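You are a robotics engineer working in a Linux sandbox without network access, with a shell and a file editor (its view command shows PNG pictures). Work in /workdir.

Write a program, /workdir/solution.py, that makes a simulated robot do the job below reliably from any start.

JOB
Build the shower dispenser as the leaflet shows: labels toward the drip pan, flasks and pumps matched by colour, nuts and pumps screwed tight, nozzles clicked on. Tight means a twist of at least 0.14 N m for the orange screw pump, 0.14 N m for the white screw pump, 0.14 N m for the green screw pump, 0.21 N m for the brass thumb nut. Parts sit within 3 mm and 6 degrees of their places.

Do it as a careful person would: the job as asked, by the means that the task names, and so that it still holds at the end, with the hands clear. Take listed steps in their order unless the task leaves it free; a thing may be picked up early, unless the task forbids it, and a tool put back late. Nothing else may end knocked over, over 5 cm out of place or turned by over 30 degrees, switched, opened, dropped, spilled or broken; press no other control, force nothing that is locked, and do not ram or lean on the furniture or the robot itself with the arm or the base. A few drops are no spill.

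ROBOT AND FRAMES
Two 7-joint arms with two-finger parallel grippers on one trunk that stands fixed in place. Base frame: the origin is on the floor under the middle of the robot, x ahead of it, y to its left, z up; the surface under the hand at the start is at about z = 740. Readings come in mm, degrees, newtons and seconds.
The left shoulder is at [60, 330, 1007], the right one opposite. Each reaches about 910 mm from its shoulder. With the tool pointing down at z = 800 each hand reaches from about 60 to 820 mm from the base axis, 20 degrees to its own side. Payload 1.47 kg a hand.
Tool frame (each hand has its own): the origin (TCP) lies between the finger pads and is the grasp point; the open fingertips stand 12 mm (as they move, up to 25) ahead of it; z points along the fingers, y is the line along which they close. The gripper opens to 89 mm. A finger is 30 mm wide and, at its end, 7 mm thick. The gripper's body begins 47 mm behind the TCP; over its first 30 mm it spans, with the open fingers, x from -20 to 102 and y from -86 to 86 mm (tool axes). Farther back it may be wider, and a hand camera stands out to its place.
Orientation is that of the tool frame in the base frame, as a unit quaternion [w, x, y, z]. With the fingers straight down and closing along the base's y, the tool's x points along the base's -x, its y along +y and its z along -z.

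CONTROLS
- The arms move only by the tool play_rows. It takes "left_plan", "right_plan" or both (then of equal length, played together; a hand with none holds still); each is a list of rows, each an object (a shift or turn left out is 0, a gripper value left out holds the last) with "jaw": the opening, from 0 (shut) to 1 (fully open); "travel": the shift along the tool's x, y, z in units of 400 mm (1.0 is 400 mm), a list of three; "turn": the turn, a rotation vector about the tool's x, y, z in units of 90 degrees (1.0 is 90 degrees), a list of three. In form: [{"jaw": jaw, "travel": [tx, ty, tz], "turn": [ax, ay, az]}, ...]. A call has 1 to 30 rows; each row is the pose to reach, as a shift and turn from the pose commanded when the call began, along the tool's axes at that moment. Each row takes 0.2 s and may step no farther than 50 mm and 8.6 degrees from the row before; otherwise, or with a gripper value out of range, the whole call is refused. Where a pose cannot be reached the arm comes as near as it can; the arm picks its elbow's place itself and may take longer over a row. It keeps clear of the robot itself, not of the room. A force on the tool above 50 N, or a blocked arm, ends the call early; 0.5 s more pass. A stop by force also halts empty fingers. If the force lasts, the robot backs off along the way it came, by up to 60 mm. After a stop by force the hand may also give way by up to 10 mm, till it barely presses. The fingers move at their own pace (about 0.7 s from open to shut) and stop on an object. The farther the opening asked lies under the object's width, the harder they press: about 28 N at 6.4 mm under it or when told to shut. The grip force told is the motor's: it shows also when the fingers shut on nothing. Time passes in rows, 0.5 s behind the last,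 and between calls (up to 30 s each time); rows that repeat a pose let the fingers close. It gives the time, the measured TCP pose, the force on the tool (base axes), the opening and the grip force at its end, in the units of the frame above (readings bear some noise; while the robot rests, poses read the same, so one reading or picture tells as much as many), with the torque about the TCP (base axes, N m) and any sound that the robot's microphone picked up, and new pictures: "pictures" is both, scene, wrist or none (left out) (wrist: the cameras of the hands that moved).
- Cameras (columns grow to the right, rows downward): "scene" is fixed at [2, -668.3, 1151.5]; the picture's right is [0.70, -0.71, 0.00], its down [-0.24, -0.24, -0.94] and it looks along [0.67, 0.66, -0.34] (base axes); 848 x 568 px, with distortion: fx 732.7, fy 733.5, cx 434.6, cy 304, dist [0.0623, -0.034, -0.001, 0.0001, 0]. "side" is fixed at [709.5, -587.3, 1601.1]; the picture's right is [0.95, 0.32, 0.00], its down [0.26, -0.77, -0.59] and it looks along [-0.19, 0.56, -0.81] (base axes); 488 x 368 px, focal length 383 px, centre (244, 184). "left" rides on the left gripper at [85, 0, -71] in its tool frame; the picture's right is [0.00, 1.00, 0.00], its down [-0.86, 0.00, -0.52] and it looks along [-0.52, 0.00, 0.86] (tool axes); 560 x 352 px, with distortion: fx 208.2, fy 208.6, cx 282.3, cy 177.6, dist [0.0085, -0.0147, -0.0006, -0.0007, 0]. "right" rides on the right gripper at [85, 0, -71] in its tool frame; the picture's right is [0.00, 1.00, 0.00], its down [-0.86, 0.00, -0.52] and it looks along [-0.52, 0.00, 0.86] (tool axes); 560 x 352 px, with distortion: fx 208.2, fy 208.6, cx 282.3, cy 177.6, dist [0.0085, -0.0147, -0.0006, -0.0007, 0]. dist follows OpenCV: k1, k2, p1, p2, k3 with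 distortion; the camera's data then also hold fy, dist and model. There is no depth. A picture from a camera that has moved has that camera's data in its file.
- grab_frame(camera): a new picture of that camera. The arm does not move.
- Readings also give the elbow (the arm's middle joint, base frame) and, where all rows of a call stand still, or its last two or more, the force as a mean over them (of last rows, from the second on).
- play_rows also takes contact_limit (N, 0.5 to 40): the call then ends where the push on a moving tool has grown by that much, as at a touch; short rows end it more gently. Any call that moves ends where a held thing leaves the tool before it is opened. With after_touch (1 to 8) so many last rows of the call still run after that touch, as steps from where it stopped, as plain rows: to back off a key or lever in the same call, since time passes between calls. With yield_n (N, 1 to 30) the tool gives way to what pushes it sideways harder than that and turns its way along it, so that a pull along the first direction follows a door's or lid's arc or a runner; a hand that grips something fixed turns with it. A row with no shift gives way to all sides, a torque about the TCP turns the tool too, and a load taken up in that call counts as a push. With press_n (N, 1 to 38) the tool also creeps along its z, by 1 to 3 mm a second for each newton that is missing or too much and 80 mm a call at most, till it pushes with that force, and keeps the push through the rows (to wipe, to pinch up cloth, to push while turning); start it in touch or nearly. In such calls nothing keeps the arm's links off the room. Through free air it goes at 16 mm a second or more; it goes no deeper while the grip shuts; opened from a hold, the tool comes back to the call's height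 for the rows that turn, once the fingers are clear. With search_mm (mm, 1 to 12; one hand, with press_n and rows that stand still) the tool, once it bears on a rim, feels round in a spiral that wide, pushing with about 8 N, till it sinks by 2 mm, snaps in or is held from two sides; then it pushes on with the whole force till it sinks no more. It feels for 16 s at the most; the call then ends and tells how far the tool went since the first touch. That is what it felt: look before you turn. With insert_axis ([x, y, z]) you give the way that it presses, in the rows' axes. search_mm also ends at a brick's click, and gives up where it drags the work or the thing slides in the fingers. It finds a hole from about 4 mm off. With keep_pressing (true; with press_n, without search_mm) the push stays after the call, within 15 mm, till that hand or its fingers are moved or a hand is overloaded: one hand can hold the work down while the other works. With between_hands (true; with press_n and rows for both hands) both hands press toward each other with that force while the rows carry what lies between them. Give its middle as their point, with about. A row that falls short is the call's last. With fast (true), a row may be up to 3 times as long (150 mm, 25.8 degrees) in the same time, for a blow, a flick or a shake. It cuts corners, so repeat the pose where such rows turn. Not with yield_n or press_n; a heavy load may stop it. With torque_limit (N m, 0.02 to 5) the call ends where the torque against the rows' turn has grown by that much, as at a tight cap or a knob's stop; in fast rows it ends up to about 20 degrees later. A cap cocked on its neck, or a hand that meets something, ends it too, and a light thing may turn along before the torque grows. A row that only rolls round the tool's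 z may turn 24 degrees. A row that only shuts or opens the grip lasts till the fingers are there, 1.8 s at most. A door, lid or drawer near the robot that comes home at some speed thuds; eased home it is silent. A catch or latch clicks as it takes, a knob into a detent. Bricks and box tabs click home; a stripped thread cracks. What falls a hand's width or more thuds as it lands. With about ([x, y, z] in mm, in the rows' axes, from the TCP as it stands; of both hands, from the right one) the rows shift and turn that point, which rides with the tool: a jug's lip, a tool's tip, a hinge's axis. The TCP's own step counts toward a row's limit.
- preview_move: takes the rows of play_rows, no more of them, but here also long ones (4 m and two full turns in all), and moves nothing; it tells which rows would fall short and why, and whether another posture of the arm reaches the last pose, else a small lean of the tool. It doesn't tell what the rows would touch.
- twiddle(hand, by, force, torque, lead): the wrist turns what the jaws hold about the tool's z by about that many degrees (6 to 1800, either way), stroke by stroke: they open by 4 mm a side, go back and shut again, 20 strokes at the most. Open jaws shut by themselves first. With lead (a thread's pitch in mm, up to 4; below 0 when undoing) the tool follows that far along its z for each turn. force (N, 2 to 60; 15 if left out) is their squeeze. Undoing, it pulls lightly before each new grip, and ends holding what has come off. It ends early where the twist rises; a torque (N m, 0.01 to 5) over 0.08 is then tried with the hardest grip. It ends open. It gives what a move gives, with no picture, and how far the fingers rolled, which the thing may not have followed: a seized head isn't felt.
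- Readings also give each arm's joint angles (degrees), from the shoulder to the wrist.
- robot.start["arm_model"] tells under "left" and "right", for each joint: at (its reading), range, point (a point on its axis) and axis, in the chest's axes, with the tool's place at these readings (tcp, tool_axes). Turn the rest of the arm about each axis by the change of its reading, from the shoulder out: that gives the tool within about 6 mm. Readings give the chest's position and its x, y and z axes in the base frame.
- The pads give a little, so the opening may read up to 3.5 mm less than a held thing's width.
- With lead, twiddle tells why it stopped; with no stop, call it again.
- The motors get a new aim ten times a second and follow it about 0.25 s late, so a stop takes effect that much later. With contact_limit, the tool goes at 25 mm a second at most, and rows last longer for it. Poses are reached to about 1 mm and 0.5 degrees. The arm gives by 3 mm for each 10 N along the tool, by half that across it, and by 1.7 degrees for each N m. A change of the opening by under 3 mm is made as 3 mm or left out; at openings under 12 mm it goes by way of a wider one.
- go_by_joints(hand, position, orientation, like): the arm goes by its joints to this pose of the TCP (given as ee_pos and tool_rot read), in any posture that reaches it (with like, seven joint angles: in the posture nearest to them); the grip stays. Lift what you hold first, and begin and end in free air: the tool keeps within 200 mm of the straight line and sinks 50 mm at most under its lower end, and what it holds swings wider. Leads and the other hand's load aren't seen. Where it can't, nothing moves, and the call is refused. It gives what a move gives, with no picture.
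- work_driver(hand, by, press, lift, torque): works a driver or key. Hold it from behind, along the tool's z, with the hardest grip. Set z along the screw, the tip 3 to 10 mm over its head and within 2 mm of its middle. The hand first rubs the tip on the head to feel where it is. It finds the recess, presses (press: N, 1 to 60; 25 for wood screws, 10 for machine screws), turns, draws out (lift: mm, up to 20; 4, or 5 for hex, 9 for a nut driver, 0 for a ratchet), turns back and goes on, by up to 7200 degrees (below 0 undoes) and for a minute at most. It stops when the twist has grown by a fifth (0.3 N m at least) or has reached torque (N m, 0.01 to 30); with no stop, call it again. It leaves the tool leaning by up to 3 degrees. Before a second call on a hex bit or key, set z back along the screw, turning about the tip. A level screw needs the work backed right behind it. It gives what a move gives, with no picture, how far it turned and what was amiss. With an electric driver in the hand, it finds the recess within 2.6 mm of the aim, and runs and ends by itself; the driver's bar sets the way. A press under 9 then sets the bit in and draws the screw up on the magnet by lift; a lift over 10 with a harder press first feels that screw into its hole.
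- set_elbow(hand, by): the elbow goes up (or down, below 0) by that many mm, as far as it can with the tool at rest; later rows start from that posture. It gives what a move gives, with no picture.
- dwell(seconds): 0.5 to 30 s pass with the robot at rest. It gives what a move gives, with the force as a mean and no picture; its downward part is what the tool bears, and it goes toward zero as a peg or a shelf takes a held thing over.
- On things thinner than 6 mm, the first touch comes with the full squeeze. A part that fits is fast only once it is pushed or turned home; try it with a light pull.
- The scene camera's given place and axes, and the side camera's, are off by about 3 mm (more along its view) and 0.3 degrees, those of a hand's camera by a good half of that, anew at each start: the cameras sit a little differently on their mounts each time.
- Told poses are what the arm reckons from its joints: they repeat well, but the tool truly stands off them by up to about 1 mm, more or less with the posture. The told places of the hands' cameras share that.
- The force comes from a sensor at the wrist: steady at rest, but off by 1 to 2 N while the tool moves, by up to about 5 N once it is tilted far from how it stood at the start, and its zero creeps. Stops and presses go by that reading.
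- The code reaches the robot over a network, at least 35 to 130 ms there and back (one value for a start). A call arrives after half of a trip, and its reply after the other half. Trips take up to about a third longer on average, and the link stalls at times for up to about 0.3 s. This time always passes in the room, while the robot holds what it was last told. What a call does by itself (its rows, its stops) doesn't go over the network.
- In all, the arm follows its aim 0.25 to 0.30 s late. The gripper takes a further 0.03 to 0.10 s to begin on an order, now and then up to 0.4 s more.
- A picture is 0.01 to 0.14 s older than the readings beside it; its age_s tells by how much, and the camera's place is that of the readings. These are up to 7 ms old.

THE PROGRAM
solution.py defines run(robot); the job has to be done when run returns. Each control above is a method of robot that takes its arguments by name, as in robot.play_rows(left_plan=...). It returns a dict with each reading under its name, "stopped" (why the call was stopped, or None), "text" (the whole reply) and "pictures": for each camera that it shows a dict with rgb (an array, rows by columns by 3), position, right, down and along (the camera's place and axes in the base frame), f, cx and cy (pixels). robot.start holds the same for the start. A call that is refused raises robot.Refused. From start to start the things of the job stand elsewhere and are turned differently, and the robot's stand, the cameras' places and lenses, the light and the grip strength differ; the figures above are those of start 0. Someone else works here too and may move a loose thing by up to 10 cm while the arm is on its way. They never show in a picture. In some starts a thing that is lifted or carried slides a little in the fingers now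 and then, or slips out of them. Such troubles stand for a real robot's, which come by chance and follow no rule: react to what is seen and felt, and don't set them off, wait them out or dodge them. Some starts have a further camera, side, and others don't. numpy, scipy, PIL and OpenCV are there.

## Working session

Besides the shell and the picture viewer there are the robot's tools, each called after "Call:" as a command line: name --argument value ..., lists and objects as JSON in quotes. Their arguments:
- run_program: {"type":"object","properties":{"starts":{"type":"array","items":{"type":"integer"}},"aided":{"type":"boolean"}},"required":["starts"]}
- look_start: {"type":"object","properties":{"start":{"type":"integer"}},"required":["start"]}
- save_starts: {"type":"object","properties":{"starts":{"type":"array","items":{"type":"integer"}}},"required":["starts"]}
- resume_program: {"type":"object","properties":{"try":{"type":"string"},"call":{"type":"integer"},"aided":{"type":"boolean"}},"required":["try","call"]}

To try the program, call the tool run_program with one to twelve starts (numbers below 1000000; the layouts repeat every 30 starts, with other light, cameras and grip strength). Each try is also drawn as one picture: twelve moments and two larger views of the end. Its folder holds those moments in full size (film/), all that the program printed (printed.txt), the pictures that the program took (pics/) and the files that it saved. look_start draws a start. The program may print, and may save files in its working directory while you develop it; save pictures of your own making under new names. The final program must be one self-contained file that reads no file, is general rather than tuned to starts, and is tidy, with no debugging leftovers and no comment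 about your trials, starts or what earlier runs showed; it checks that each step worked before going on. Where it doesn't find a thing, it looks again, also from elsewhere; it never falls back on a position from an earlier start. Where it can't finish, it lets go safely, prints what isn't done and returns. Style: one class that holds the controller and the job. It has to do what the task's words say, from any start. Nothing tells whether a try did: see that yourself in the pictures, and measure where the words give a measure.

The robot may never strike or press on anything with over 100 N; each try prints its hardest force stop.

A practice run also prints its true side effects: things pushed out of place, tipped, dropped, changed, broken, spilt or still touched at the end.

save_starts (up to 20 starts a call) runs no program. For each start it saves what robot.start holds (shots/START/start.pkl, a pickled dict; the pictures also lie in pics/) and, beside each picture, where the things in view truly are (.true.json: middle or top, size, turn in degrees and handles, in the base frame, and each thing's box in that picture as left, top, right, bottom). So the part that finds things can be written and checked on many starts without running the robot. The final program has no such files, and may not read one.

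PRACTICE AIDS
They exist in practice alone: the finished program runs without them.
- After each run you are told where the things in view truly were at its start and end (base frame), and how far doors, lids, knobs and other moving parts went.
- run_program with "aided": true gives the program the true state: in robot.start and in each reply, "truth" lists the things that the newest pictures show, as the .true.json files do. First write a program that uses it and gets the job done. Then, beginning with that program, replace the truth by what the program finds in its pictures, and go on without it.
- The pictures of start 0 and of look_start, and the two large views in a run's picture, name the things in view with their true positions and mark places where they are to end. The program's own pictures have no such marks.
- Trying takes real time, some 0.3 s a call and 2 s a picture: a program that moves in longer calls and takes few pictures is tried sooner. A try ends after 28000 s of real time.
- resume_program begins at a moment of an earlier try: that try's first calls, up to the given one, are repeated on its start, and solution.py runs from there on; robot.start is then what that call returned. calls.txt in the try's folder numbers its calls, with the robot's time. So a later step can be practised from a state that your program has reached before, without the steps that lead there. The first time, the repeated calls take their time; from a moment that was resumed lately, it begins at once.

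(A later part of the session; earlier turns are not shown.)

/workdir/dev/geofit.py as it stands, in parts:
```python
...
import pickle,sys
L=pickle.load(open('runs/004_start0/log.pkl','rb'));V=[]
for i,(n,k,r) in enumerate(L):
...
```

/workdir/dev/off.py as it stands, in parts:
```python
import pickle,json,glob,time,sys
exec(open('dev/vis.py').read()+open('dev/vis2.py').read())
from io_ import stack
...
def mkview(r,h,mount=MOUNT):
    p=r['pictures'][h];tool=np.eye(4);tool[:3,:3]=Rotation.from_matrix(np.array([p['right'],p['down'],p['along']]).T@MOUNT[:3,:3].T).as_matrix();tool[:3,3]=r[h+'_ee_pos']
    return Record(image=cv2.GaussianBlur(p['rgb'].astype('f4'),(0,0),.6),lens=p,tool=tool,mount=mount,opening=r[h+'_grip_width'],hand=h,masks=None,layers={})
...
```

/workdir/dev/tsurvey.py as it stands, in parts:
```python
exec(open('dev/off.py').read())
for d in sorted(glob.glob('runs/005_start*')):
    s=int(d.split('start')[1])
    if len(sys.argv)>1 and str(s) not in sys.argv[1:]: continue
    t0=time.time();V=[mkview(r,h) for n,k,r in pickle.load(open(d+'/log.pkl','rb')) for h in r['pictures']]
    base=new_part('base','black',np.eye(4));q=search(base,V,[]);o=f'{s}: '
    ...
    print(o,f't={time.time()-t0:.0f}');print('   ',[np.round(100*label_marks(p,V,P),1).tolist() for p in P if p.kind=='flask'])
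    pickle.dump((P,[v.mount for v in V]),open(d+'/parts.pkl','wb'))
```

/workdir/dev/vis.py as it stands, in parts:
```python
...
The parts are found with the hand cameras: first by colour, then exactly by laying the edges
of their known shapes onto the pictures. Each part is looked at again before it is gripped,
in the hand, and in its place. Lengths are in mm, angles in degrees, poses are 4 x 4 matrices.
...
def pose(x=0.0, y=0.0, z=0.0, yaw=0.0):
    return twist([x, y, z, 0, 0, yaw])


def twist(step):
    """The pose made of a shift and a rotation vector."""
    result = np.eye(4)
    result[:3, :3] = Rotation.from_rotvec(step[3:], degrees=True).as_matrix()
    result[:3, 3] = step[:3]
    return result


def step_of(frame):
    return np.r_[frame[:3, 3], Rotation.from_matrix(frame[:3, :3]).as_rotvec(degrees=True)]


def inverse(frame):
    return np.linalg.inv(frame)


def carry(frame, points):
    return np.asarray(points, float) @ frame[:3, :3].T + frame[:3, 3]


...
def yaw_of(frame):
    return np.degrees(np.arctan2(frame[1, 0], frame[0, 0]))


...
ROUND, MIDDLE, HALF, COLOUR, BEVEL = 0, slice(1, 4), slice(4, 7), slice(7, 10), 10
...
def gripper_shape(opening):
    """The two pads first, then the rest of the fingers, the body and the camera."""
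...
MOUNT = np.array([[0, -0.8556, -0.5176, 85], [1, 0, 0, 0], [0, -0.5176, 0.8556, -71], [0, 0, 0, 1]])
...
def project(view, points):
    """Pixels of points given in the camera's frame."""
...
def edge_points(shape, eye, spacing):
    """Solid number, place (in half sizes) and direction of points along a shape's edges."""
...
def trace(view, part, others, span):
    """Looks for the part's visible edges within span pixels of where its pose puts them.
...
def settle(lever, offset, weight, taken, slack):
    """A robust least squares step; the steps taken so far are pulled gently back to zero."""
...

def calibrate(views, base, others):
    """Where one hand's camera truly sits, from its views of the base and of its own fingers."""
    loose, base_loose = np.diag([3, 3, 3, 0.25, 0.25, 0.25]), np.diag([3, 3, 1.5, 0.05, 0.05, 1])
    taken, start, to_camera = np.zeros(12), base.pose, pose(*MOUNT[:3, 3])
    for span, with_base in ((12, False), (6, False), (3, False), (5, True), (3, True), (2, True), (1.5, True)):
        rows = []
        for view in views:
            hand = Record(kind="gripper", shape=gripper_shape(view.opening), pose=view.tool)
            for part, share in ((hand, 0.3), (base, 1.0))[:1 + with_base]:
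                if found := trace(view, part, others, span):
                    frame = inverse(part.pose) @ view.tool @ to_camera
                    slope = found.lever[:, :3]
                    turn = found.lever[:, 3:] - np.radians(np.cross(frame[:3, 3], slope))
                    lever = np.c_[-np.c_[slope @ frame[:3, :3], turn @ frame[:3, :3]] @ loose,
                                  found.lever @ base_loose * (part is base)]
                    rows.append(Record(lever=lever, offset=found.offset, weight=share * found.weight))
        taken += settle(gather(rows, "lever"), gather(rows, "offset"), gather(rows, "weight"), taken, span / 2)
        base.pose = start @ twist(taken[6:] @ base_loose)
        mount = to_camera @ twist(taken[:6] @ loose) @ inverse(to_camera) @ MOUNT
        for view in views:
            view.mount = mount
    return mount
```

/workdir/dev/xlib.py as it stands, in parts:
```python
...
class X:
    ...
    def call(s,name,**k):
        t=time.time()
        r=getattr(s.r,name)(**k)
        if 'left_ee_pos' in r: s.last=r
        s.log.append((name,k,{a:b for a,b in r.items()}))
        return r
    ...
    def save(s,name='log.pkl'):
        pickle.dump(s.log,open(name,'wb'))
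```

View /workdir/start0/pics/000_scene.png

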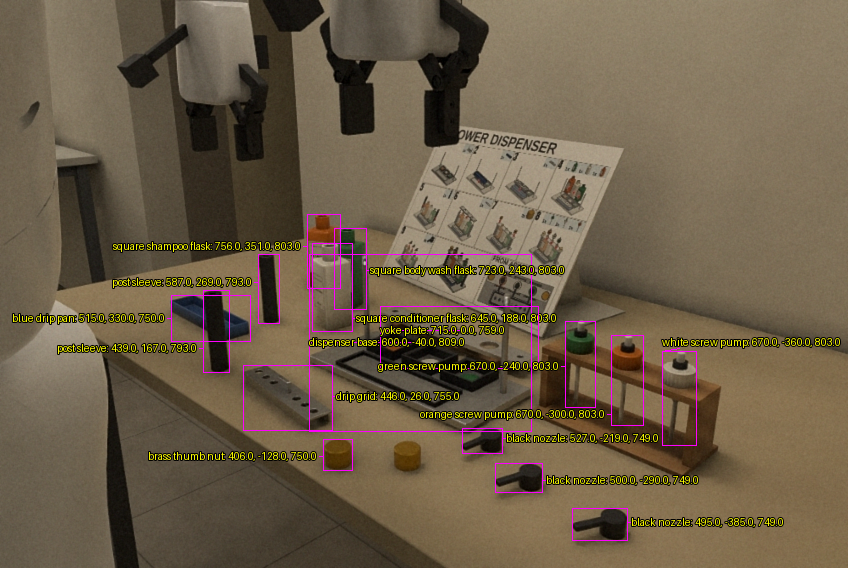

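```bash
cd /workdir && ls runs runs/005_start0 runs/005_start0/pics v && cat runs/004_start0/printed.txt | head -80 && cat shots/0/pics/000_scene.true.json | head -c 3000
```

```text
runs:
003_start0
004_start0
005_start0
005_start1
005_start12
005_start14
005_start16
005_start2
005_start20
005_start23
005_start24
005_start28
005_start3
005_start9

runs/005_start0:
calls.txt
film
film.png
log.pkl
parts.pkl
pics
printed.txt
solution.py

runs/005_start0/pics:
000_left.json
000_left.png
000_right.json
000_right.png
000_scene.json
000_scene.png
000_side.json
000_side.png
002_left.json
002_left.png
003_left.json
003_left.png
005_left.json
005_left.png
006_left.json
006_left.png
008_left.json
008_left.png
011_left.json
011_left.png
014_right.json
014_right.png
015_right.json
015_right.png
016_right.json
016_right.png
018_right.json
018_right.png
019_right.json
019_right.png
022_right.json
022_right.png

v:
a.png
b.png
c.png
a left t 2.8 [520.1 200.6 959.3] [20.04  0.    0.  ] F [0.1, 0.3, 0.0] T [-0.04, 0.0, 0.0] w 88.7 0.1 J [25.8, 2.1, -10.2, 115.8, 0.4, 62.2, -144.6]  
dwell left t 3.9 [519.3 200.5 960.3] [19.92 -0.11 -0.02] F [-0.4, 0.2, 0.4] T [-0.03, -0.07, 0.01] w 88.7 0.1 J [25.9, 1.8, -10.2, 116.0, 0.3, 62.0, -144.6]  
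dwell left t 4.9 [519.3 200.5 960.3] [19.92 -0.11 -0.02] F [-0.3, 0.1, 0.5] T [-0.01, -0.04, 0.01] w 88.7 0.0 J [25.9, 1.8, -10.2, 116.0, 0.3, 62.0, -144.6]  
dwell left t 6.0 [519.3 200.5 960.3] [19.92 -0.11 -0.02] F [-0.4, 0.2, 0.5] T [-0.03, -0.05, 0.01] w 88.7 0.1 J [25.9, 1.8, -10.2, 116.0, 0.3, 62.0, -144.6]  
corr left t 6.8 [520.  199.6 960.2] [19.92 -0.11 -0.02] F [-0.1, 0.4, 0.3] T [-0.05, -0.01, 0.0] w 88.7 0.0 J [25.9, 2.0, -10.2, 115.8, 0.4, 62.1, -144.5]  
corr left t 7.7 [520.  199.6 960.2] [19.92 -0.11 -0.02] F [-0.2, 0.2, 0.0] T [-0.03, -0.03, 0.0] w 88.7 0.1 J [25.9, 2.0, -10.2, 115.9, 0.3, 62.1, -144.5]  
corr left t 8.5 [521.1 200.6 959.2] [20.51  0.54  0.21] F [-0.2, 0.0, 0.3] T [0.0, -0.03, 0.0] w 88.7 0.0 J [25.7, 2.6, -10.3, 115.1, 0.7, 62.8, -144.4]  
step0.3 left t 9.4 [519.9 199.8 960.4] [19.92 -0.11 -0.02] F [-0.1, 0.0, 0.5] T [0.01, -0.02, 0.0] w 88.7 0.1 J [25.9, 2.0, -10.1, 115.9, 0.3, 62.1, -144.5]  
step0.6 left t 10.2 [520.  199.9 960.4] [19.92 -0.09 -0.13] F [-0.3, -0.1, 0.4] T [0.02, -0.04, 0.0] w 88.7 0.1 J [25.9, 2.0, -10.2, 115.9, 0.4, 62.1, -144.5]  
step0.9 left t 11.1 [520.7 200.6 959.1] [20.04 -0.09 -0.13] F [0.1, -0.1, 0.4] T [0.01, 0.0, 0.0] w 88.7 0.0 J [25.8, 2.1, -10.2, 115.8, 0.4, 61.9, -144.6]  
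step1.2 left t 12.0 [521.4 199.6 960.2] [19.92 -0.09 -0.13] F [-0.2, 0.2, 0.4] T [-0.03, -0.03, 0.0] w 88.7 0.1 J [25.8, 2.2, -10.2, 115.5, 0.4, 62.1, -144.6]  
step0.9 left t 12.8 [521.5 199.5 960.3] [19.92  0.05  0.36] F [-0.1, -0.1, 0.4] T [0.02, -0.02, 0.0] w 88.7 0.2 J [25.9, 2.6, -10.1, 115.1, 0.2, 62.7, -144.4]  
step0.6 left t 13.6 [519.9 201.  960.2] [19.92 -0.09 -0.13] F [0.1, 0.0, 0.4] T [0.0, 0.02, 0.01] w 88.7 0.0 J [25.7, 1.9, -10.2, 115.9, 0.3, 62.0, -144.6]  
base left t 16.0 [600.  -40.3 929.5] [0.11 0.34 0.  ] F [0.1, -0.1, 0.7] T [0.02, 0.01, 0.0] w 88.7 0.1 J [33.8, 40.3, 0.9, 65.6, -0.3, 74.4, -145.3]  
base left t 18.6 [600.3 -40.3 930.6] [60.26 -0.31  0.08] F [-0.3, 0.3, 0.0] T [-0.04, -0.04, 0.0] w 88.7 0.1 J [40.8, 40.5, -10.3, 65.8, 6.6, 74.3, -88.7]  
base left t 21.1 [600.2 -40.  929. ] [1.1974e+02 1.6000e-01 4.0000e-02] F [0.0, 0.3, 0.3] T [-0.04, -0.01, 0.0] w 88.7 0.0 J [47.3, 41.4, -21.1, 66.5, 14.4, 74.4, -33.0]  
base left t 23.6 [599.7 -40.2 929.9] [180.   0.   0.] F [0.0, -0.2, 0.1] T [0.03, 0.0, 0.01] w 88.7 0.1 J [53.6, 43.6, -32.1, 65.9, 22.2, 76.2, 23.7]  
base left t 27.0 [570.4 -19.6 850.7] [90.08  0.16  0.  ] F [0.2, 0.0, 0.3] T [0.0, 0.03, 0.01] w 88.7 0.1 J [46.6, 36.3, -15.8, 87.0, 11.0, 58.2, -62.0]  
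base left t 28.4 [570.4  39.7 850.1] [ 8.984e+01  2.400e-01 -8.000e-02] F [-0.1, -0.2, 0.7] T [0.03, -0.02, 0.0] w 88.7 0.1 J [43.4, 30.2, -16.5, 97.0, 10.2, 54.1, -67.1]  
base left t 29.7 [569.1 -40.8 849.2] [90.   -0.32  0.32] F [-0.1, -0.8, 0.1] T [0.13, -0.01, 0.0] w 88.7 0.2 J [47.9, 39.1, -16.0, 82.7, 11.5, 60.3, -60.4]  
grid left t 32.5 [445.6  25.6 900.4] [ 9.e+01  8.e-02 -8.e-02] F [0.0, -0.3, 0.1] T [0.04, 0.0, 0.01] w 88.7 0.0 J [53.6, 8.5, -15.9, 118.4, 2.9, 53.2, -53.9]  
grid left t 34.0 [447.   26.3 819.9] [ 9.e+01  8.e-02 -8.e-02] F [0.0, -0.3, 0.5] T [0.05, 0.0, 0.0] w 88.7 0.1 J [55.3, 17.0, -17.6, 122.6, 7.7, 41.3, -57.4]  
grid left t 36.2 [419.5   9.8 819.8] [ 4.518e+01  4.000e-02 -1.100e-01] F [-0.2, -0.3, 0.2] T [0.04, -0.03, 0.0] w 88.7 0.1 J [50.7, 14.7, -9.1, 125.2, 3.6, 40.2, -95.7]  
grid left t 38.3 [446.5  26.  820.1] [-0.11 -0.11  0.23] F [-0.5, -0.1, 0.3] T [0.01, -0.08, 0.01] w 88.7 0.1 J [41.0, 16.2, -2.8, 122.6, 0.9, 41.3, -142.4]  
grid left t 39.8 [446.   26.  799.8] [  0.26 -19.7   -0.16] F [-0.2, 0.0, 0.3] T [0.01, -0.02, 0.01] w 88.7 0.1 J [56.9, 14.5, -17.4, 135.7, -29.2, 17.3, -112.2]  
sleeve left t 43.8 [437.8 166.7 899.9] [0.   0.   0.11] F [-0.1, -0.2, 0.5] T [0.03, -0.01, 0.01] w 88.7 0.1 J [37.4, -6.1, -13.8, 135.3, -2.0, 50.7, -155.0]  
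sleeve left t 47.9 [439.2 167.1 900.1] [90.32 -0.16 -0.16] F [0.3, -0.5, 0.0] T [0.08, 0.05, 0.0] w 88.7 0.0 J [31.4, -6.0, -7.9, 135.2, -1.3, 50.5, -65.3]  
pan left t 49.8 [499.7 330.  889.4] [89.84  0.16 -0.  ] F [0.0, -0.4, 0.1] T [0.06, -0.01, 0.0] w 88.7 0.1 J [19.9, 0.1, -19.9, 130.4, 0.2, 49.5, -90.3]  
pan left t 53.3 [480.  350.  890.4] [ 0.    0.   -0.23] F [-0.3, -0.4, 0.1] T [0.06, -0.05, 0.01] w 88.7 0.1 J [68.1, -10.0, -69.7, 134.1, -12.0, 50.1, -173.5]  
pan left t 54.6 [480.6 349.7 820.1] [ 0.11 -0.    0.11] F [-0.1, -0.3, -0.1] T [0.05, -0.02, 0.01] w 88.7 0.1 J [107.3, -14.7, -110.4, 137.4, -22.2, 39.5, -166.1]  
white left t 58.2 [645.  187.6 918.6] [-0.12  0.46 -0.12] F [0.0, 0.1, 0.6] T [-0.01, -0.01, 0.01] w 88.7 0.1 J [152.5, -42.4, -121.6, 84.9, -36.5, 73.7, -145.3]  
white left t 61.5 [645.1 188.3 921. ] [9.e+01 8.e-02 8.e-02] F [-0.4, 0.3, 0.4] T [-0.04, -0.05, 0.0] w 88.7 0.0 J [158.9, -36.2, -133.1, 86.1, -27.3, 69.7, -60.2]  
white left t 64.2 [645.  188.2 920. ] [ 1.5985e+02  3.4000e-01 -6.0000e-02] F [-0.1, 0.1, -0.2] T [-0.01, -0.01, 0.01] w 88.7 0.0 J [159.3, -35.6, -133.9, 86.7, -26.9, 68.9, 9.6]  
green left t 68.8 [719.5 243.1 920. ] [ 20.11 -10.03   0.09] F [-0.4, -0.2, 0.2] T [0.03, -0.06, 0.0] w 88.7 0.1 J [150.6, -50.9, -118.0, 76.6, -53.0, 72.0, -125.6]  
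orange left t 70.4 [719.7 339.9 920.3] [ 20.01 -10.13  -0.04] F [0.0, -0.1, 0.3] T [0.01, 0.0, 0.01] w 88.7 0.1 J [139.7, -50.0, -116.9, 79.6, -52.0, 69.8, -134.0]  
orange left t 73.8 [700.2 339.8 919.4] [ 1.0995e+02 -8.0000e-02  4.8000e-01] F [-0.2, -0.3, 0.3] T [0.05, -0.04, 0.01] w 88.7 0.1 J [147.6, -47.8, -128.0, 71.2, -36.5, 78.0, -52.6]  
yoke left t 76.2 [689.4  62.5 919.6] [90.16  0.   -0.32] F [-0.7, -0.6, 0.3] T [0.06, -0.09, 0.01] w 88.7 0.0 J [175.6, -72.7, -93.1, 48.4, -75.1, 98.9, -45.1]  
jaw left t 80.1 [449.6 251.1 999.8] [ 0.11 -0.    0.34] F [-0.3, -0.2, 0.0] T [0.03, -0.04, 0.0] w 88.7 0.0 J [117.2, -81.2, -56.6, 120.1, -64.0, 113.5, -114.6]  
jaw left t 81.3 [449.6 251.1 999.8] [ 0.11 -0.    0.34] F [-0.2, -0.4, 0.0] T [0.06, -0.03, 0.0] w 66.6 0.1 J [117.2, -81.2, -56.5, 120.1, -64.0, 113.5, -114.5]  
jaw left t 82.4 [449.6 251.1 999.8] [ 0.11 -0.    0.34] F [-0.1, -0.3, -0.1] T [0.04, -0.01, 0.0] w 44.9 0.0 J [117.2, -81.2, -56.5, 120.1, -64.0, 113.5, -114.5]  
jaw left t 83.5 [449.6 251.1 999.8] [ 0.11 -0.    0.34] F [-0.1, -0.3, 0.2] T [0.06, -0.01, 0.0] w 22.1 0.1 J [117.2, -81.2, -56.5, 120.1, -64.0, 113.5, -114.5]  
jaw left t 84.6 [449.6 251.1 999.8] [ 0.11 -0.    0.34] F [-0.2, -0.5, -0.2] T [0.08, -0.02, 0.0] w 0.0 22.4 J [117.2, -81.2, -56.5, 120.1, -64.0, 113.5, -114.5]  
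jaw left t 86.2 [449.6 251.1 999.8] [ 0.11 -0.    0.34] F [-0.2, -0.2, -0.1] T [0.04, -0.03, 0.0] w 88.7 0.2 J [117.2, -81.2, -56.5, 120.1, -64.0, 113.5, -114.5]  
pumps right t 88.8 [ 669.7 -300.2  900. ] [0.   0.11 0.  ] F [0.1, -0.1, -0.1] T [0.01, 0.01, -0.01] w 88.7 0.0 J [139.9, -49.0, -116.0, 83.7, -44.6, 75.1, -152.5]  
pumps right t 92.2 [ 670.5 -300.3  900.3] [-89.92  -0.24   0.24] F [-0.2, 0.0, -0.1] T [0.0, -0.02, -0.01] w 88.7 0.0 J [146.8, -41.1, -129.7, 84.8, -33.0, 69.4, -68.3]  
pumps right t 94.9 [ 669.8 -299.6  900.3] [-1.6019e+02 -7.0000e-02 -2.5000e-01] F [-0.1, -0.1, -0.3] T [0.02, -0.01, -0.01] w 88.7 0.2 J [152.6, -37.2, -139.2, 85.3, -25.2, 67.1, -2.2]  
pumps right t 101.5 [ 590.2 -300.4  859.6] [ -0.25 -24.71   0.05] F [-0.2, -0.3, 1.1] T [0.03, 0.05, 0.02] w 88.7 0.1 J [110.0, -33.0, -106.4, 129.4, -69.5, 30.9, -127.1]  
noz right t 104.5 [ 499.1 -291.1  799.3] [ 0.11  0.23 -0.23] F [-0.2, 0.0, 0.0] T [0.0, -0.03, 0.0] w 88.7 0.1 J [112.4, -39.3, -105.3, 130.5, -52.0, 51.2, -138.4]  
noz right t 107.8 [ 500.9 -289.8  799.9] [-9.0e+01  2.4e-01 -8.0e-02] F [0.1, -0.1, -0.2] T [0.0, 0.0, 0.0] w 88.7 0.0 J [122.4, -24.7, -117.5, 132.4, -34.0, 40.9, -60.3]  
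noz right t 110.4 [ 479.2 -290.   800.3] [-1.4998e+02  2.2000e-01  6.0000e-02] F [0.0, -0.1, 0.1] T [0.01, 0.0, 0.0] w 88.7 0.1 J [129.1, -13.9, -124.7, 138.3, -20.1, 35.1, -9.9]  
nut right t 112.9 [ 410.3 -150.5  800.1] [-9.016e+01 -2.400e-01 -8.000e-02] F [-0.3, -0.5, 0.0] T [0.08, -0.06, -0.01] w 88.7 0.2 J [131.2, -14.8, -105.9, 143.3, -25.4, 35.4, -44.0]  
nut right t 116.2 [ 430.6 -149.2  800. ] [ 0.23 -0.    0.23] F [-0.2, -0.4, 0.0] T [0.05, -0.04, 0.0] w 88.7 0.1 J [126.5, -35.3, -101.1, 137.0, -49.9, 47.6, -118.4]  
base right t 119.2 [600.1 -39.7 930.5] [-0.11 -0.   -0.34] F [0.0, -0.7, -0.2] T [0.1, 0.0, -0.01] w 88.7 0.0 J [166.0, -48.6, -113.8, 79.8, -44.5, 79.8, -127.5]  
base right t 121.7 [600.1 -40.  929.7] [-5.99e+01 -2.60e-01  2.00e-02] F [-0.4, -0.6, 0.1] T [0.09, -0.07, 0.0] w 88.7 0.0 J [169.9, -42.8, -123.4, 80.9, -36.2, 75.4, -71.6]  
base right t 124.2 [600.1 -40.  929.9] [-1.201e+02  1.000e-01  6.000e-02] F [-0.3, -0.3, 0.0] T [0.04, -0.04, 0.0] w 88.7 0.0 J [169.4, -43.1, -122.6, 81.0, -36.5, 75.4, -11.3]  
base right t 126.8 [600.4 -40.5 930.2] [ 1.7977e+02 -0.0000e+00 -1.1000e-01] F [-0.3, -0.4, 0.0] T [0.05, -0.05, -0.01] w 88.7 0.1 J [170.3, -42.1, -124.6, 81.0, -34.8, 74.9, 47.8]  
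grip right t 133.6 [ 449.1  -59.7 1000.7] [-90.11  50.23  -0.23] F [0.7, -1.3, 0.1] T [0.08, 0.06, 0.07] w 88.7 0.1 J [108.6, -70.1, -77.2, 135.9, -37.8, 40.7, -39.2]  
touch right t 142.3 [ 429.9 -330.   764.4] [ 0.11 -0.23  0.23] F [-0.3, 0.0, 0.6] T [0.03, -0.01, 0.0] w 0.0 22.5 J [91.2, -78.8, -91.7, 142.5, -84.5, 79.8, -126.9] STOP stopped in row 8 (right hand): the force on the tool changed by as much as was asked; the commanded pose now lies on the row's line, as far along as the tool got
   | right joints allow a turn about the tool's z of: [340.0, -40.0]
   | stopped in row 8 (right hand): the force on the tool changed by as much as was asked; the commanded pose now lies on the row's line, as far along as the tool got
dwell right t 143.4 [ 429.9 -330.1  764.4] [-0.   -0.23  0.23] F [-0.3, -0.1, 0.4] T [0.03, -0.03, 0.0] w 0.0 23.1 J [91.2, -78.8, -91.7, 142.5, -84.5, 79.8, -126.9]  
up right t 144.2 [ 430.7 -330.3  780.1] [-0.    0.11 -0.11] F [-0.2, -0.2, -0.4] T [0.03, -0.03, -0.01] w 0.0 22.7 J [91.3, -77.7, -89.1, 142.1, -81.6, 81.1, -127.2]  
touch right t 148.0 [ 429.6 -329.5  752.4] [ 0.11  0.11 -0.11] F [-0.7, -0.5, 1.1] T [0.1, -0.05, 0.02] w 88.7 0.5 J [92.1, -78.9, -93.8, 142.3, -86.1, 79.1, -126.4] STOP stopped in row 5 (right hand): the force on the tool changed by as much as was asked; the commanded pose now lies on the row's line, as far along as the tool got
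   | right joints allow a turn about the tool's z of: [300.0, -40.0]
   | stopped in row 5 (right hand): the force on the tool changed by as much as was asked; the commanded pose now lies on the row's line, as far along as the tool got
dwell right t 149.1 [ 429.5 -329.5  752.4] [-0.    0.11 -0.11] F [-0.1, -0.4, 0.7] T [0.1, -0.02, 0.01] w 88.7 0.0 J [92.1, -78.9, -93.8, 142.3, -86.1, 79.1, -126.4]  
up right t 150.4 [ 429.7 -330.6  799.8] [-0.   -0.23  0.23] F [-0.1, 0.0, -0.3] T [0.01, -0.02, -0.01] w 88.7 0.1 J [90.0, -76.7, -85.7, 142.4, -78.5, 81.7, -128.0]  
{"time_s": 0.0, "things": [{"name": "dispenser base", "centre": [600.0, -40.0, 809.0], "size": [280.0, 125.0, 138.0], "yaw": -88.0, "tilt": 0, "foot_top_z": [740.0, 878.0], "box": [309, 254, 531, 431]}, {"name": "square shampoo flask", "centre": [756.0, 351.0, 803.0], "size": [44.0, 44.0, 127.0], "yaw": -65.0, "tilt": 0, "foot_top_z": [740.0, 867.0], "box": [307, 214, 340, 288]}, {"name": "square conditioner flask", "centre": [645.0, 188.0, 803.0], "size": [44.0, 44.0, 127.0], "yaw": -101.0, "tilt": 0, "foot_top_z": [740.0, 867.0], "box": [312, 243, 352, 331]}, {"name": "square body wash flask", "centre": [723.0, 243.0, 803.0], "size": [44.0, 44.0, 127.0], "yaw": -70.0, "tilt": 0, "foot_top_z": [740.0, 867.0], "box": [334, 228, 366, 309]}, {"name": "yoke plate", "centre": [715.0, 0.0, 759.0], "size": [272.0, 38.0, 6.0], "yaw": -90.0, "tilt": 0, "foot_top_z": [756.0, 762.0], "box": [380, 306, 538, 368]}, {"name": "post sleeve", "centre": [439.0, 167.0, 793.0], "size": [21.0, 21.0, 106.0], "yaw": -95.0, "tilt": 0, "foot_top_z": [740.0, 846.0], "box": [203, 290, 229, 372]}, {"name": "post sleeve", "centre": [587.0, 269.0, 793.0], "size": [21.0, 21.0, 106.0], "yaw": -80.0, "tilt": 0, "foot_top_z": [740.0, 846.0], "box":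 [258, 254, 279, 323]}, {"name": "blue drip pan", "centre": [515.0, 330.0, 750.0], "size": [170.0, 42.0, 20.0], "yaw": -91.0, "tilt": 0, "foot_top_z": [740.0, 760.0], "box": [171, 295, 250, 341]}, {"name": "drip grid", "centre": [446.0, 26.0, 755.0], "size": [161.0, 33.0, 30.0], "yaw": -96.0, "tilt": 0, "foot_top_z": [740.0, 770.0], "box": [243, 365, 332, 430]}, {"name": "orange screw pump", "centre": [670.0, -300.0, 803.0], "size": [32.0, 32.0, 106.0], "yaw": -90.0, "tilt": 0, "foot_top_z": [750.0, 856.0], "box": [611, 335, 643, 425]}, {"name": "black nozzle", "centre": [527.0, -219.0, 749.0], "size": [23.0, 52.0, 18.0], "yaw": -96.0, "tilt": 0, "foot_top_z": [740.0, 758.0], "box": [462, 428, 502, 453]}, {"name": "white screw pump", "centre": [670.0, -360.0, 803.0], "size": [32.0, 32.0, 106.0], "yaw": -90.0, "tilt": 0, "foot_top_z": [750.0, 856.0], "box": [662, 351, 696, 445]}, {"name": "black nozzle", "centre": [500.0, -290.0, 749.0], "size": [23.0, 52.0, 18.0], "yaw": -107.0, "tilt": 0, "foot_top_z": [740.0, 758.0], "box": [495, 463, 542, 492]}, {"name": "green screw pump", "centre": [670.0, -240.0, 803.0], "size": [32.0, 32.0, 106.0], "yaw": -90.0, "tilt": 0, "foot_top_z": [750.0, 856.0], "box": [565, 321, 595, 407]}, {"name": "black nozzle", "centre": [495.0, -385.0, 749.0], "size": [23.0, 52.0, 18.0], "yaw": -116.0, "tilt": 0, "foot_top_z": [740.0, 758.0], "box": [572, 508, 627, 540]}, {"name": "brass thumb nut", "centre": [406.0, -128.0, 750.0], "size": [28.0, 28.0, 20.0], "yaw": -84.0, "tilt": 0, "foot_top_z": [740.0, 760.0], "box": [323, 439, 352, 470]}]}
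```

```bash
cd /workdir && cat > dev/q.py <<'EOF'
exec(open('dev/off.py').read())
src=open('dev/vis.py').read()
src=src[src.index('def calibrate'):].replace('np.diag([3, 3, 1.5, 0.05, 0.05, 1])','np.diag([3,3,0.01,0.01,0.01,1])').replace('((hand, 0.3), (base, 1.0))','((hand, 0.3 if not with_base else 0.0003), (base, 1.0))').replace('def calibrate','def cal2')
exec(src)
R=[]
for d in sorted(glob.glob('runs/005_start*')):
    V=[mkview(r,h) for n,k,r in pickle.load(open(d+'/log.pkl','rb')) for h in r['pictures']]
    P,_=pickle.load(open(d+'/parts.pkl','rb'));base=P[0];base.pose[2,3]=740
    for h in('left','right'):
        W=[v for v in V if v.hand==h]
        m=cal2(W,base,P)
        o=[]
        for i in (0,1):
            g=Record(kind='gripper',shape=gripper_shape(W[0].opening),pose=None)
            # one finger at a time: shift that explains its edges
            L=[];O=[];Wt=[]
            sh=np.zeros(3)
            for span in (4,3,2):
                L=[];O=[];Wt=[]
                for v in W:
                    g.pose=v.tool@pose(*sh);t=trace(v,g,[],span)
                    k=(t.pixel[:,0]>280)==bool(i)
                    L.append(t.lever[k,:3]*3);O.append(t.offset[k]);Wt.append(t.weight[k])
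                sh=sh+3*settle(np.vstack(L),np.concatenate(O),np.concatenate(Wt),sh/3,span/2)
            o+=list(sh)
        mm=step_of(pose(*-MOUNT[:3,3])@m@inverse(MOUNT)@pose(*MOUNT[:3,3]))
        R.append(np.r_[mm,o]);print(d[9:],h[0],mm,np.array(o),base.pose[:2,3],round(yaw_of(base.pose),2))
print(np.mean(R,0));print(np.std(R,0))
EOF
PYTHONPATH=dev python3 dev/q.py
```

```text
Traceback (most recent call last):
  File "/workdir/dev/q.py", line 1, in <module>
    exec(open('dev/off.py').read())
    ~~~~^^^^^^^^^^^^^^^^^^^^^^^^^^^
  File "<string>", line 2, in <module>
  File "<string>", line 10, in <module>
ModuleNotFoundError: No module named 'cv2'
```

```bash
cd /workdir && echo $PYTHONPATH; python3 dev/q.py
```

```text
start0 l [-2.6  -1.35  1.84 -0.21 -0.05  0.16] [ 0.93  0.16 -2.34  1.05 -0.09 -2.25] [601.31 -39.98] 2.15
start0 r [-0.4  -1.56 -0.97  0.14  0.03  0.19] [ 2.2   0.83 -3.    1.91  0.02 -2.39] [601.06 -40.14] 2.11
start1 l [ 2.13 -0.09 -3.33  0.06 -0.13 -0.09] [ 0.89 -0.48 -2.24  1.2  -0.44 -2.37] [538.35 -42.54] 0.85
start1 r [ 1.56  0.88  2.03 -0.06 -0.3   0.08] [ 3.03  1.19 -2.85  2.79 -0.18 -2.57] [537.87 -42.96] 0.69
start12 l [ 0.22  1.76  1.52 -0.2   0.27  0.02] [ 2.12 -0.05 -2.26  2.4  -1.54 -2.97] [554.41  20.69] -8.64
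start12 r [ 0.37  0.83 -0.81  0.19  0.05  0.03] [ 2.24  1.25 -3.54  1.87 -0.29 -2.94] [554.17  21.07] -8.66
start14 l [-0.01 -0.27 -0.94 -0.12 -0.06  0.04] [ 1.8   0.64 -3.01  1.91 -0.48 -2.86] [541.18 -32.87] 1.13
start14 r [ 0.89  0.95 -1.4   0.07  0.09  0.24] [ 1.78  1.14 -2.7   1.58  0.31 -2.5 ] [540.89 -33.63] 1.07
start16 l [-1.5   1.84  1.7   0.2  -0.04 -0.42] [ 2.05  0.62 -3.    2.22 -0.83 -3.02] [594.62  22.42] 2.31
start16 r [-0.8   1.91  1.27  0.19  0.14  0.14] [ 1.18  0.63 -3.05  1.09 -0.08 -3.16] [594.33  21.17] 2.03
start2 l [-0.52  1.09  1.    0.18 -0.04 -0.22] [ 2.01  0.83 -3.33  2.04 -0.42 -2.84] [579.69 -25.73] -10.3
start2 r [ 1.39  1.7  -3.96  0.4  -0.09  0.11] [ 2.22  1.6  -4.42  1.86  0.71 -3.6 ] [578.88 -26.21] -10.44
start20 l [ 2.31 -1.57 -2.02 -0.08  0.22  0.1 ] [ 0.88 -0.43 -2.2   1.24 -0.78 -2.76] [545.24  -9.21] -0.88
start20 r [-2.83  0.3   3.96  0.03 -0.02  0.12] [ 1.76  1.14 -2.15  1.57 -0.03 -1.99] [545.76  -9.57] -0.96
start23 l [-1.45  1.07  1.68  0.04  0.01 -0.07] [ 1.8   0.54 -2.61  1.88 -0.53 -2.65] [562.43 -44.35] -9.36
start23 r [ 1.6   0.48 -1.92  0.16 -0.25 -0.19] [ 2.3   1.6  -2.69  1.66  0.65 -1.23] [563.36 -43.5 ] -9.24
start24 l [ 1.    0.35 -3.4  -0.03 -0.2   0.1 ] [ 2.33  0.6  -3.28  2.59 -0.69 -3.45] [565.29 -48.02] -7.05
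start24 r [ 1.56  3.52 -0.57  0.48 -0.11  0.06] [ 2.68  1.78 -3.73  2.21  0.47 -2.99] [564.74 -48.68] -7.15
start28 l [ 1.09 -0.7  -2.36 -0.01  0.04 -0.03] [ 1.6   0.09 -2.89  2.   -1.05 -3.39] [570.58 -38.47] 10.2
start28 r [ 1.95  0.77 -1.64  0.13  0.05 -0.05] [ 2.14  1.03 -3.28  1.93 -0.29 -2.95] [570.76 -38.06] 10.16
start3 l [-1.51 -0.1   1.09 -0.11 -0.11  0.09] [ 2.08  0.55 -2.87  2.29 -0.95 -3.13] [587.81 -30.7 ] 10.54
start3 r [0.35 0.54 0.36 0.14 0.13 0.02] [ 1.31  0.65 -2.52  1.1   0.34 -2.1 ] [587.44 -30.25] 10.56
start9 l [-0.88 -0.9   0.66 -0.16 -0.03 -0.03] [ 1.57 -0.17 -2.92  1.8  -1.11 -3.1 ] [573.46  -1.95] 14.87
start9 r [-1.03  0.35  0.54 -0.11  0.05  0.22] [ 2.13  0.36 -2.47  2.19 -0.73 -2.95] [574.25  -2.52] 14.53
[ 0.12  0.49 -0.24  0.06 -0.01  0.03  1.88  0.67 -2.89  1.85 -0.33 -2.76]
[1.45 1.19 1.97 0.17 0.13 0.15 0.53 0.6  0.53 0.46 0.57 0.51]
```

```bash
cd /workdir && cat > dev/q2.py <<'EOF'
exec(open('dev/off.py').read())
L=pickle.load(open('runs/004_start0/log.pkl','rb')) if __import__('os').path.exists('runs/004_start0/log.pkl') else None
mount=pose(*MOUNT[:3,3])@twist([-2.6,-1.2,2.1,-0.21,-0.05,0.16])@pose(*-MOUNT[:3,3])@MOUNT
ims=[]
last=None
for n,k,r in L:
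    if 'left_ee_pos' in r: last=r
    if 'left' in r.get('pictures',{}) and abs(last['left_ee_pos'][2]-999.8)<.2:
        rr=dict(last);rr['pictures']=r['pictures'];v=mkview(rr,'left',mount)
        if round(v.opening) not in(89,45,22):continue
        sc=4;im=cv2.resize((255*(r['pictures']['left']['rgb']/255)**.55).astype('u1'),None,fx=sc,fy=sc,interpolation=cv2.INTER_CUBIC)
        sh=gripper_shape(v.opening)[:8];num,pl,tg=edge_points(sh,MOUNT[:3,3],1.5)
        pts=sh[num][:,MIDDLE]+pl*sh[num][:,HALF]
        for u,nn in zip(project(v,carry(inverse(mount),pts)),num):
            if nn%2==0 or 1: cv2.circle(im,tuple(np.round(u*sc+(sc-1)/2).astype(int)),1,[(0,255,0),(255,0,0),(0,255,255),(255,255,0)][nn//2],-1)
        ims.append(im[130*sc:352*sc,100*sc:290*sc]);print(v.opening)
from PIL import Image
Image.fromarray(np.hstack(ims[:2])).save('v/a.png')
EOF
python3 dev/q2.py
```

```text
88.7
44.9
22.1
88.7
```

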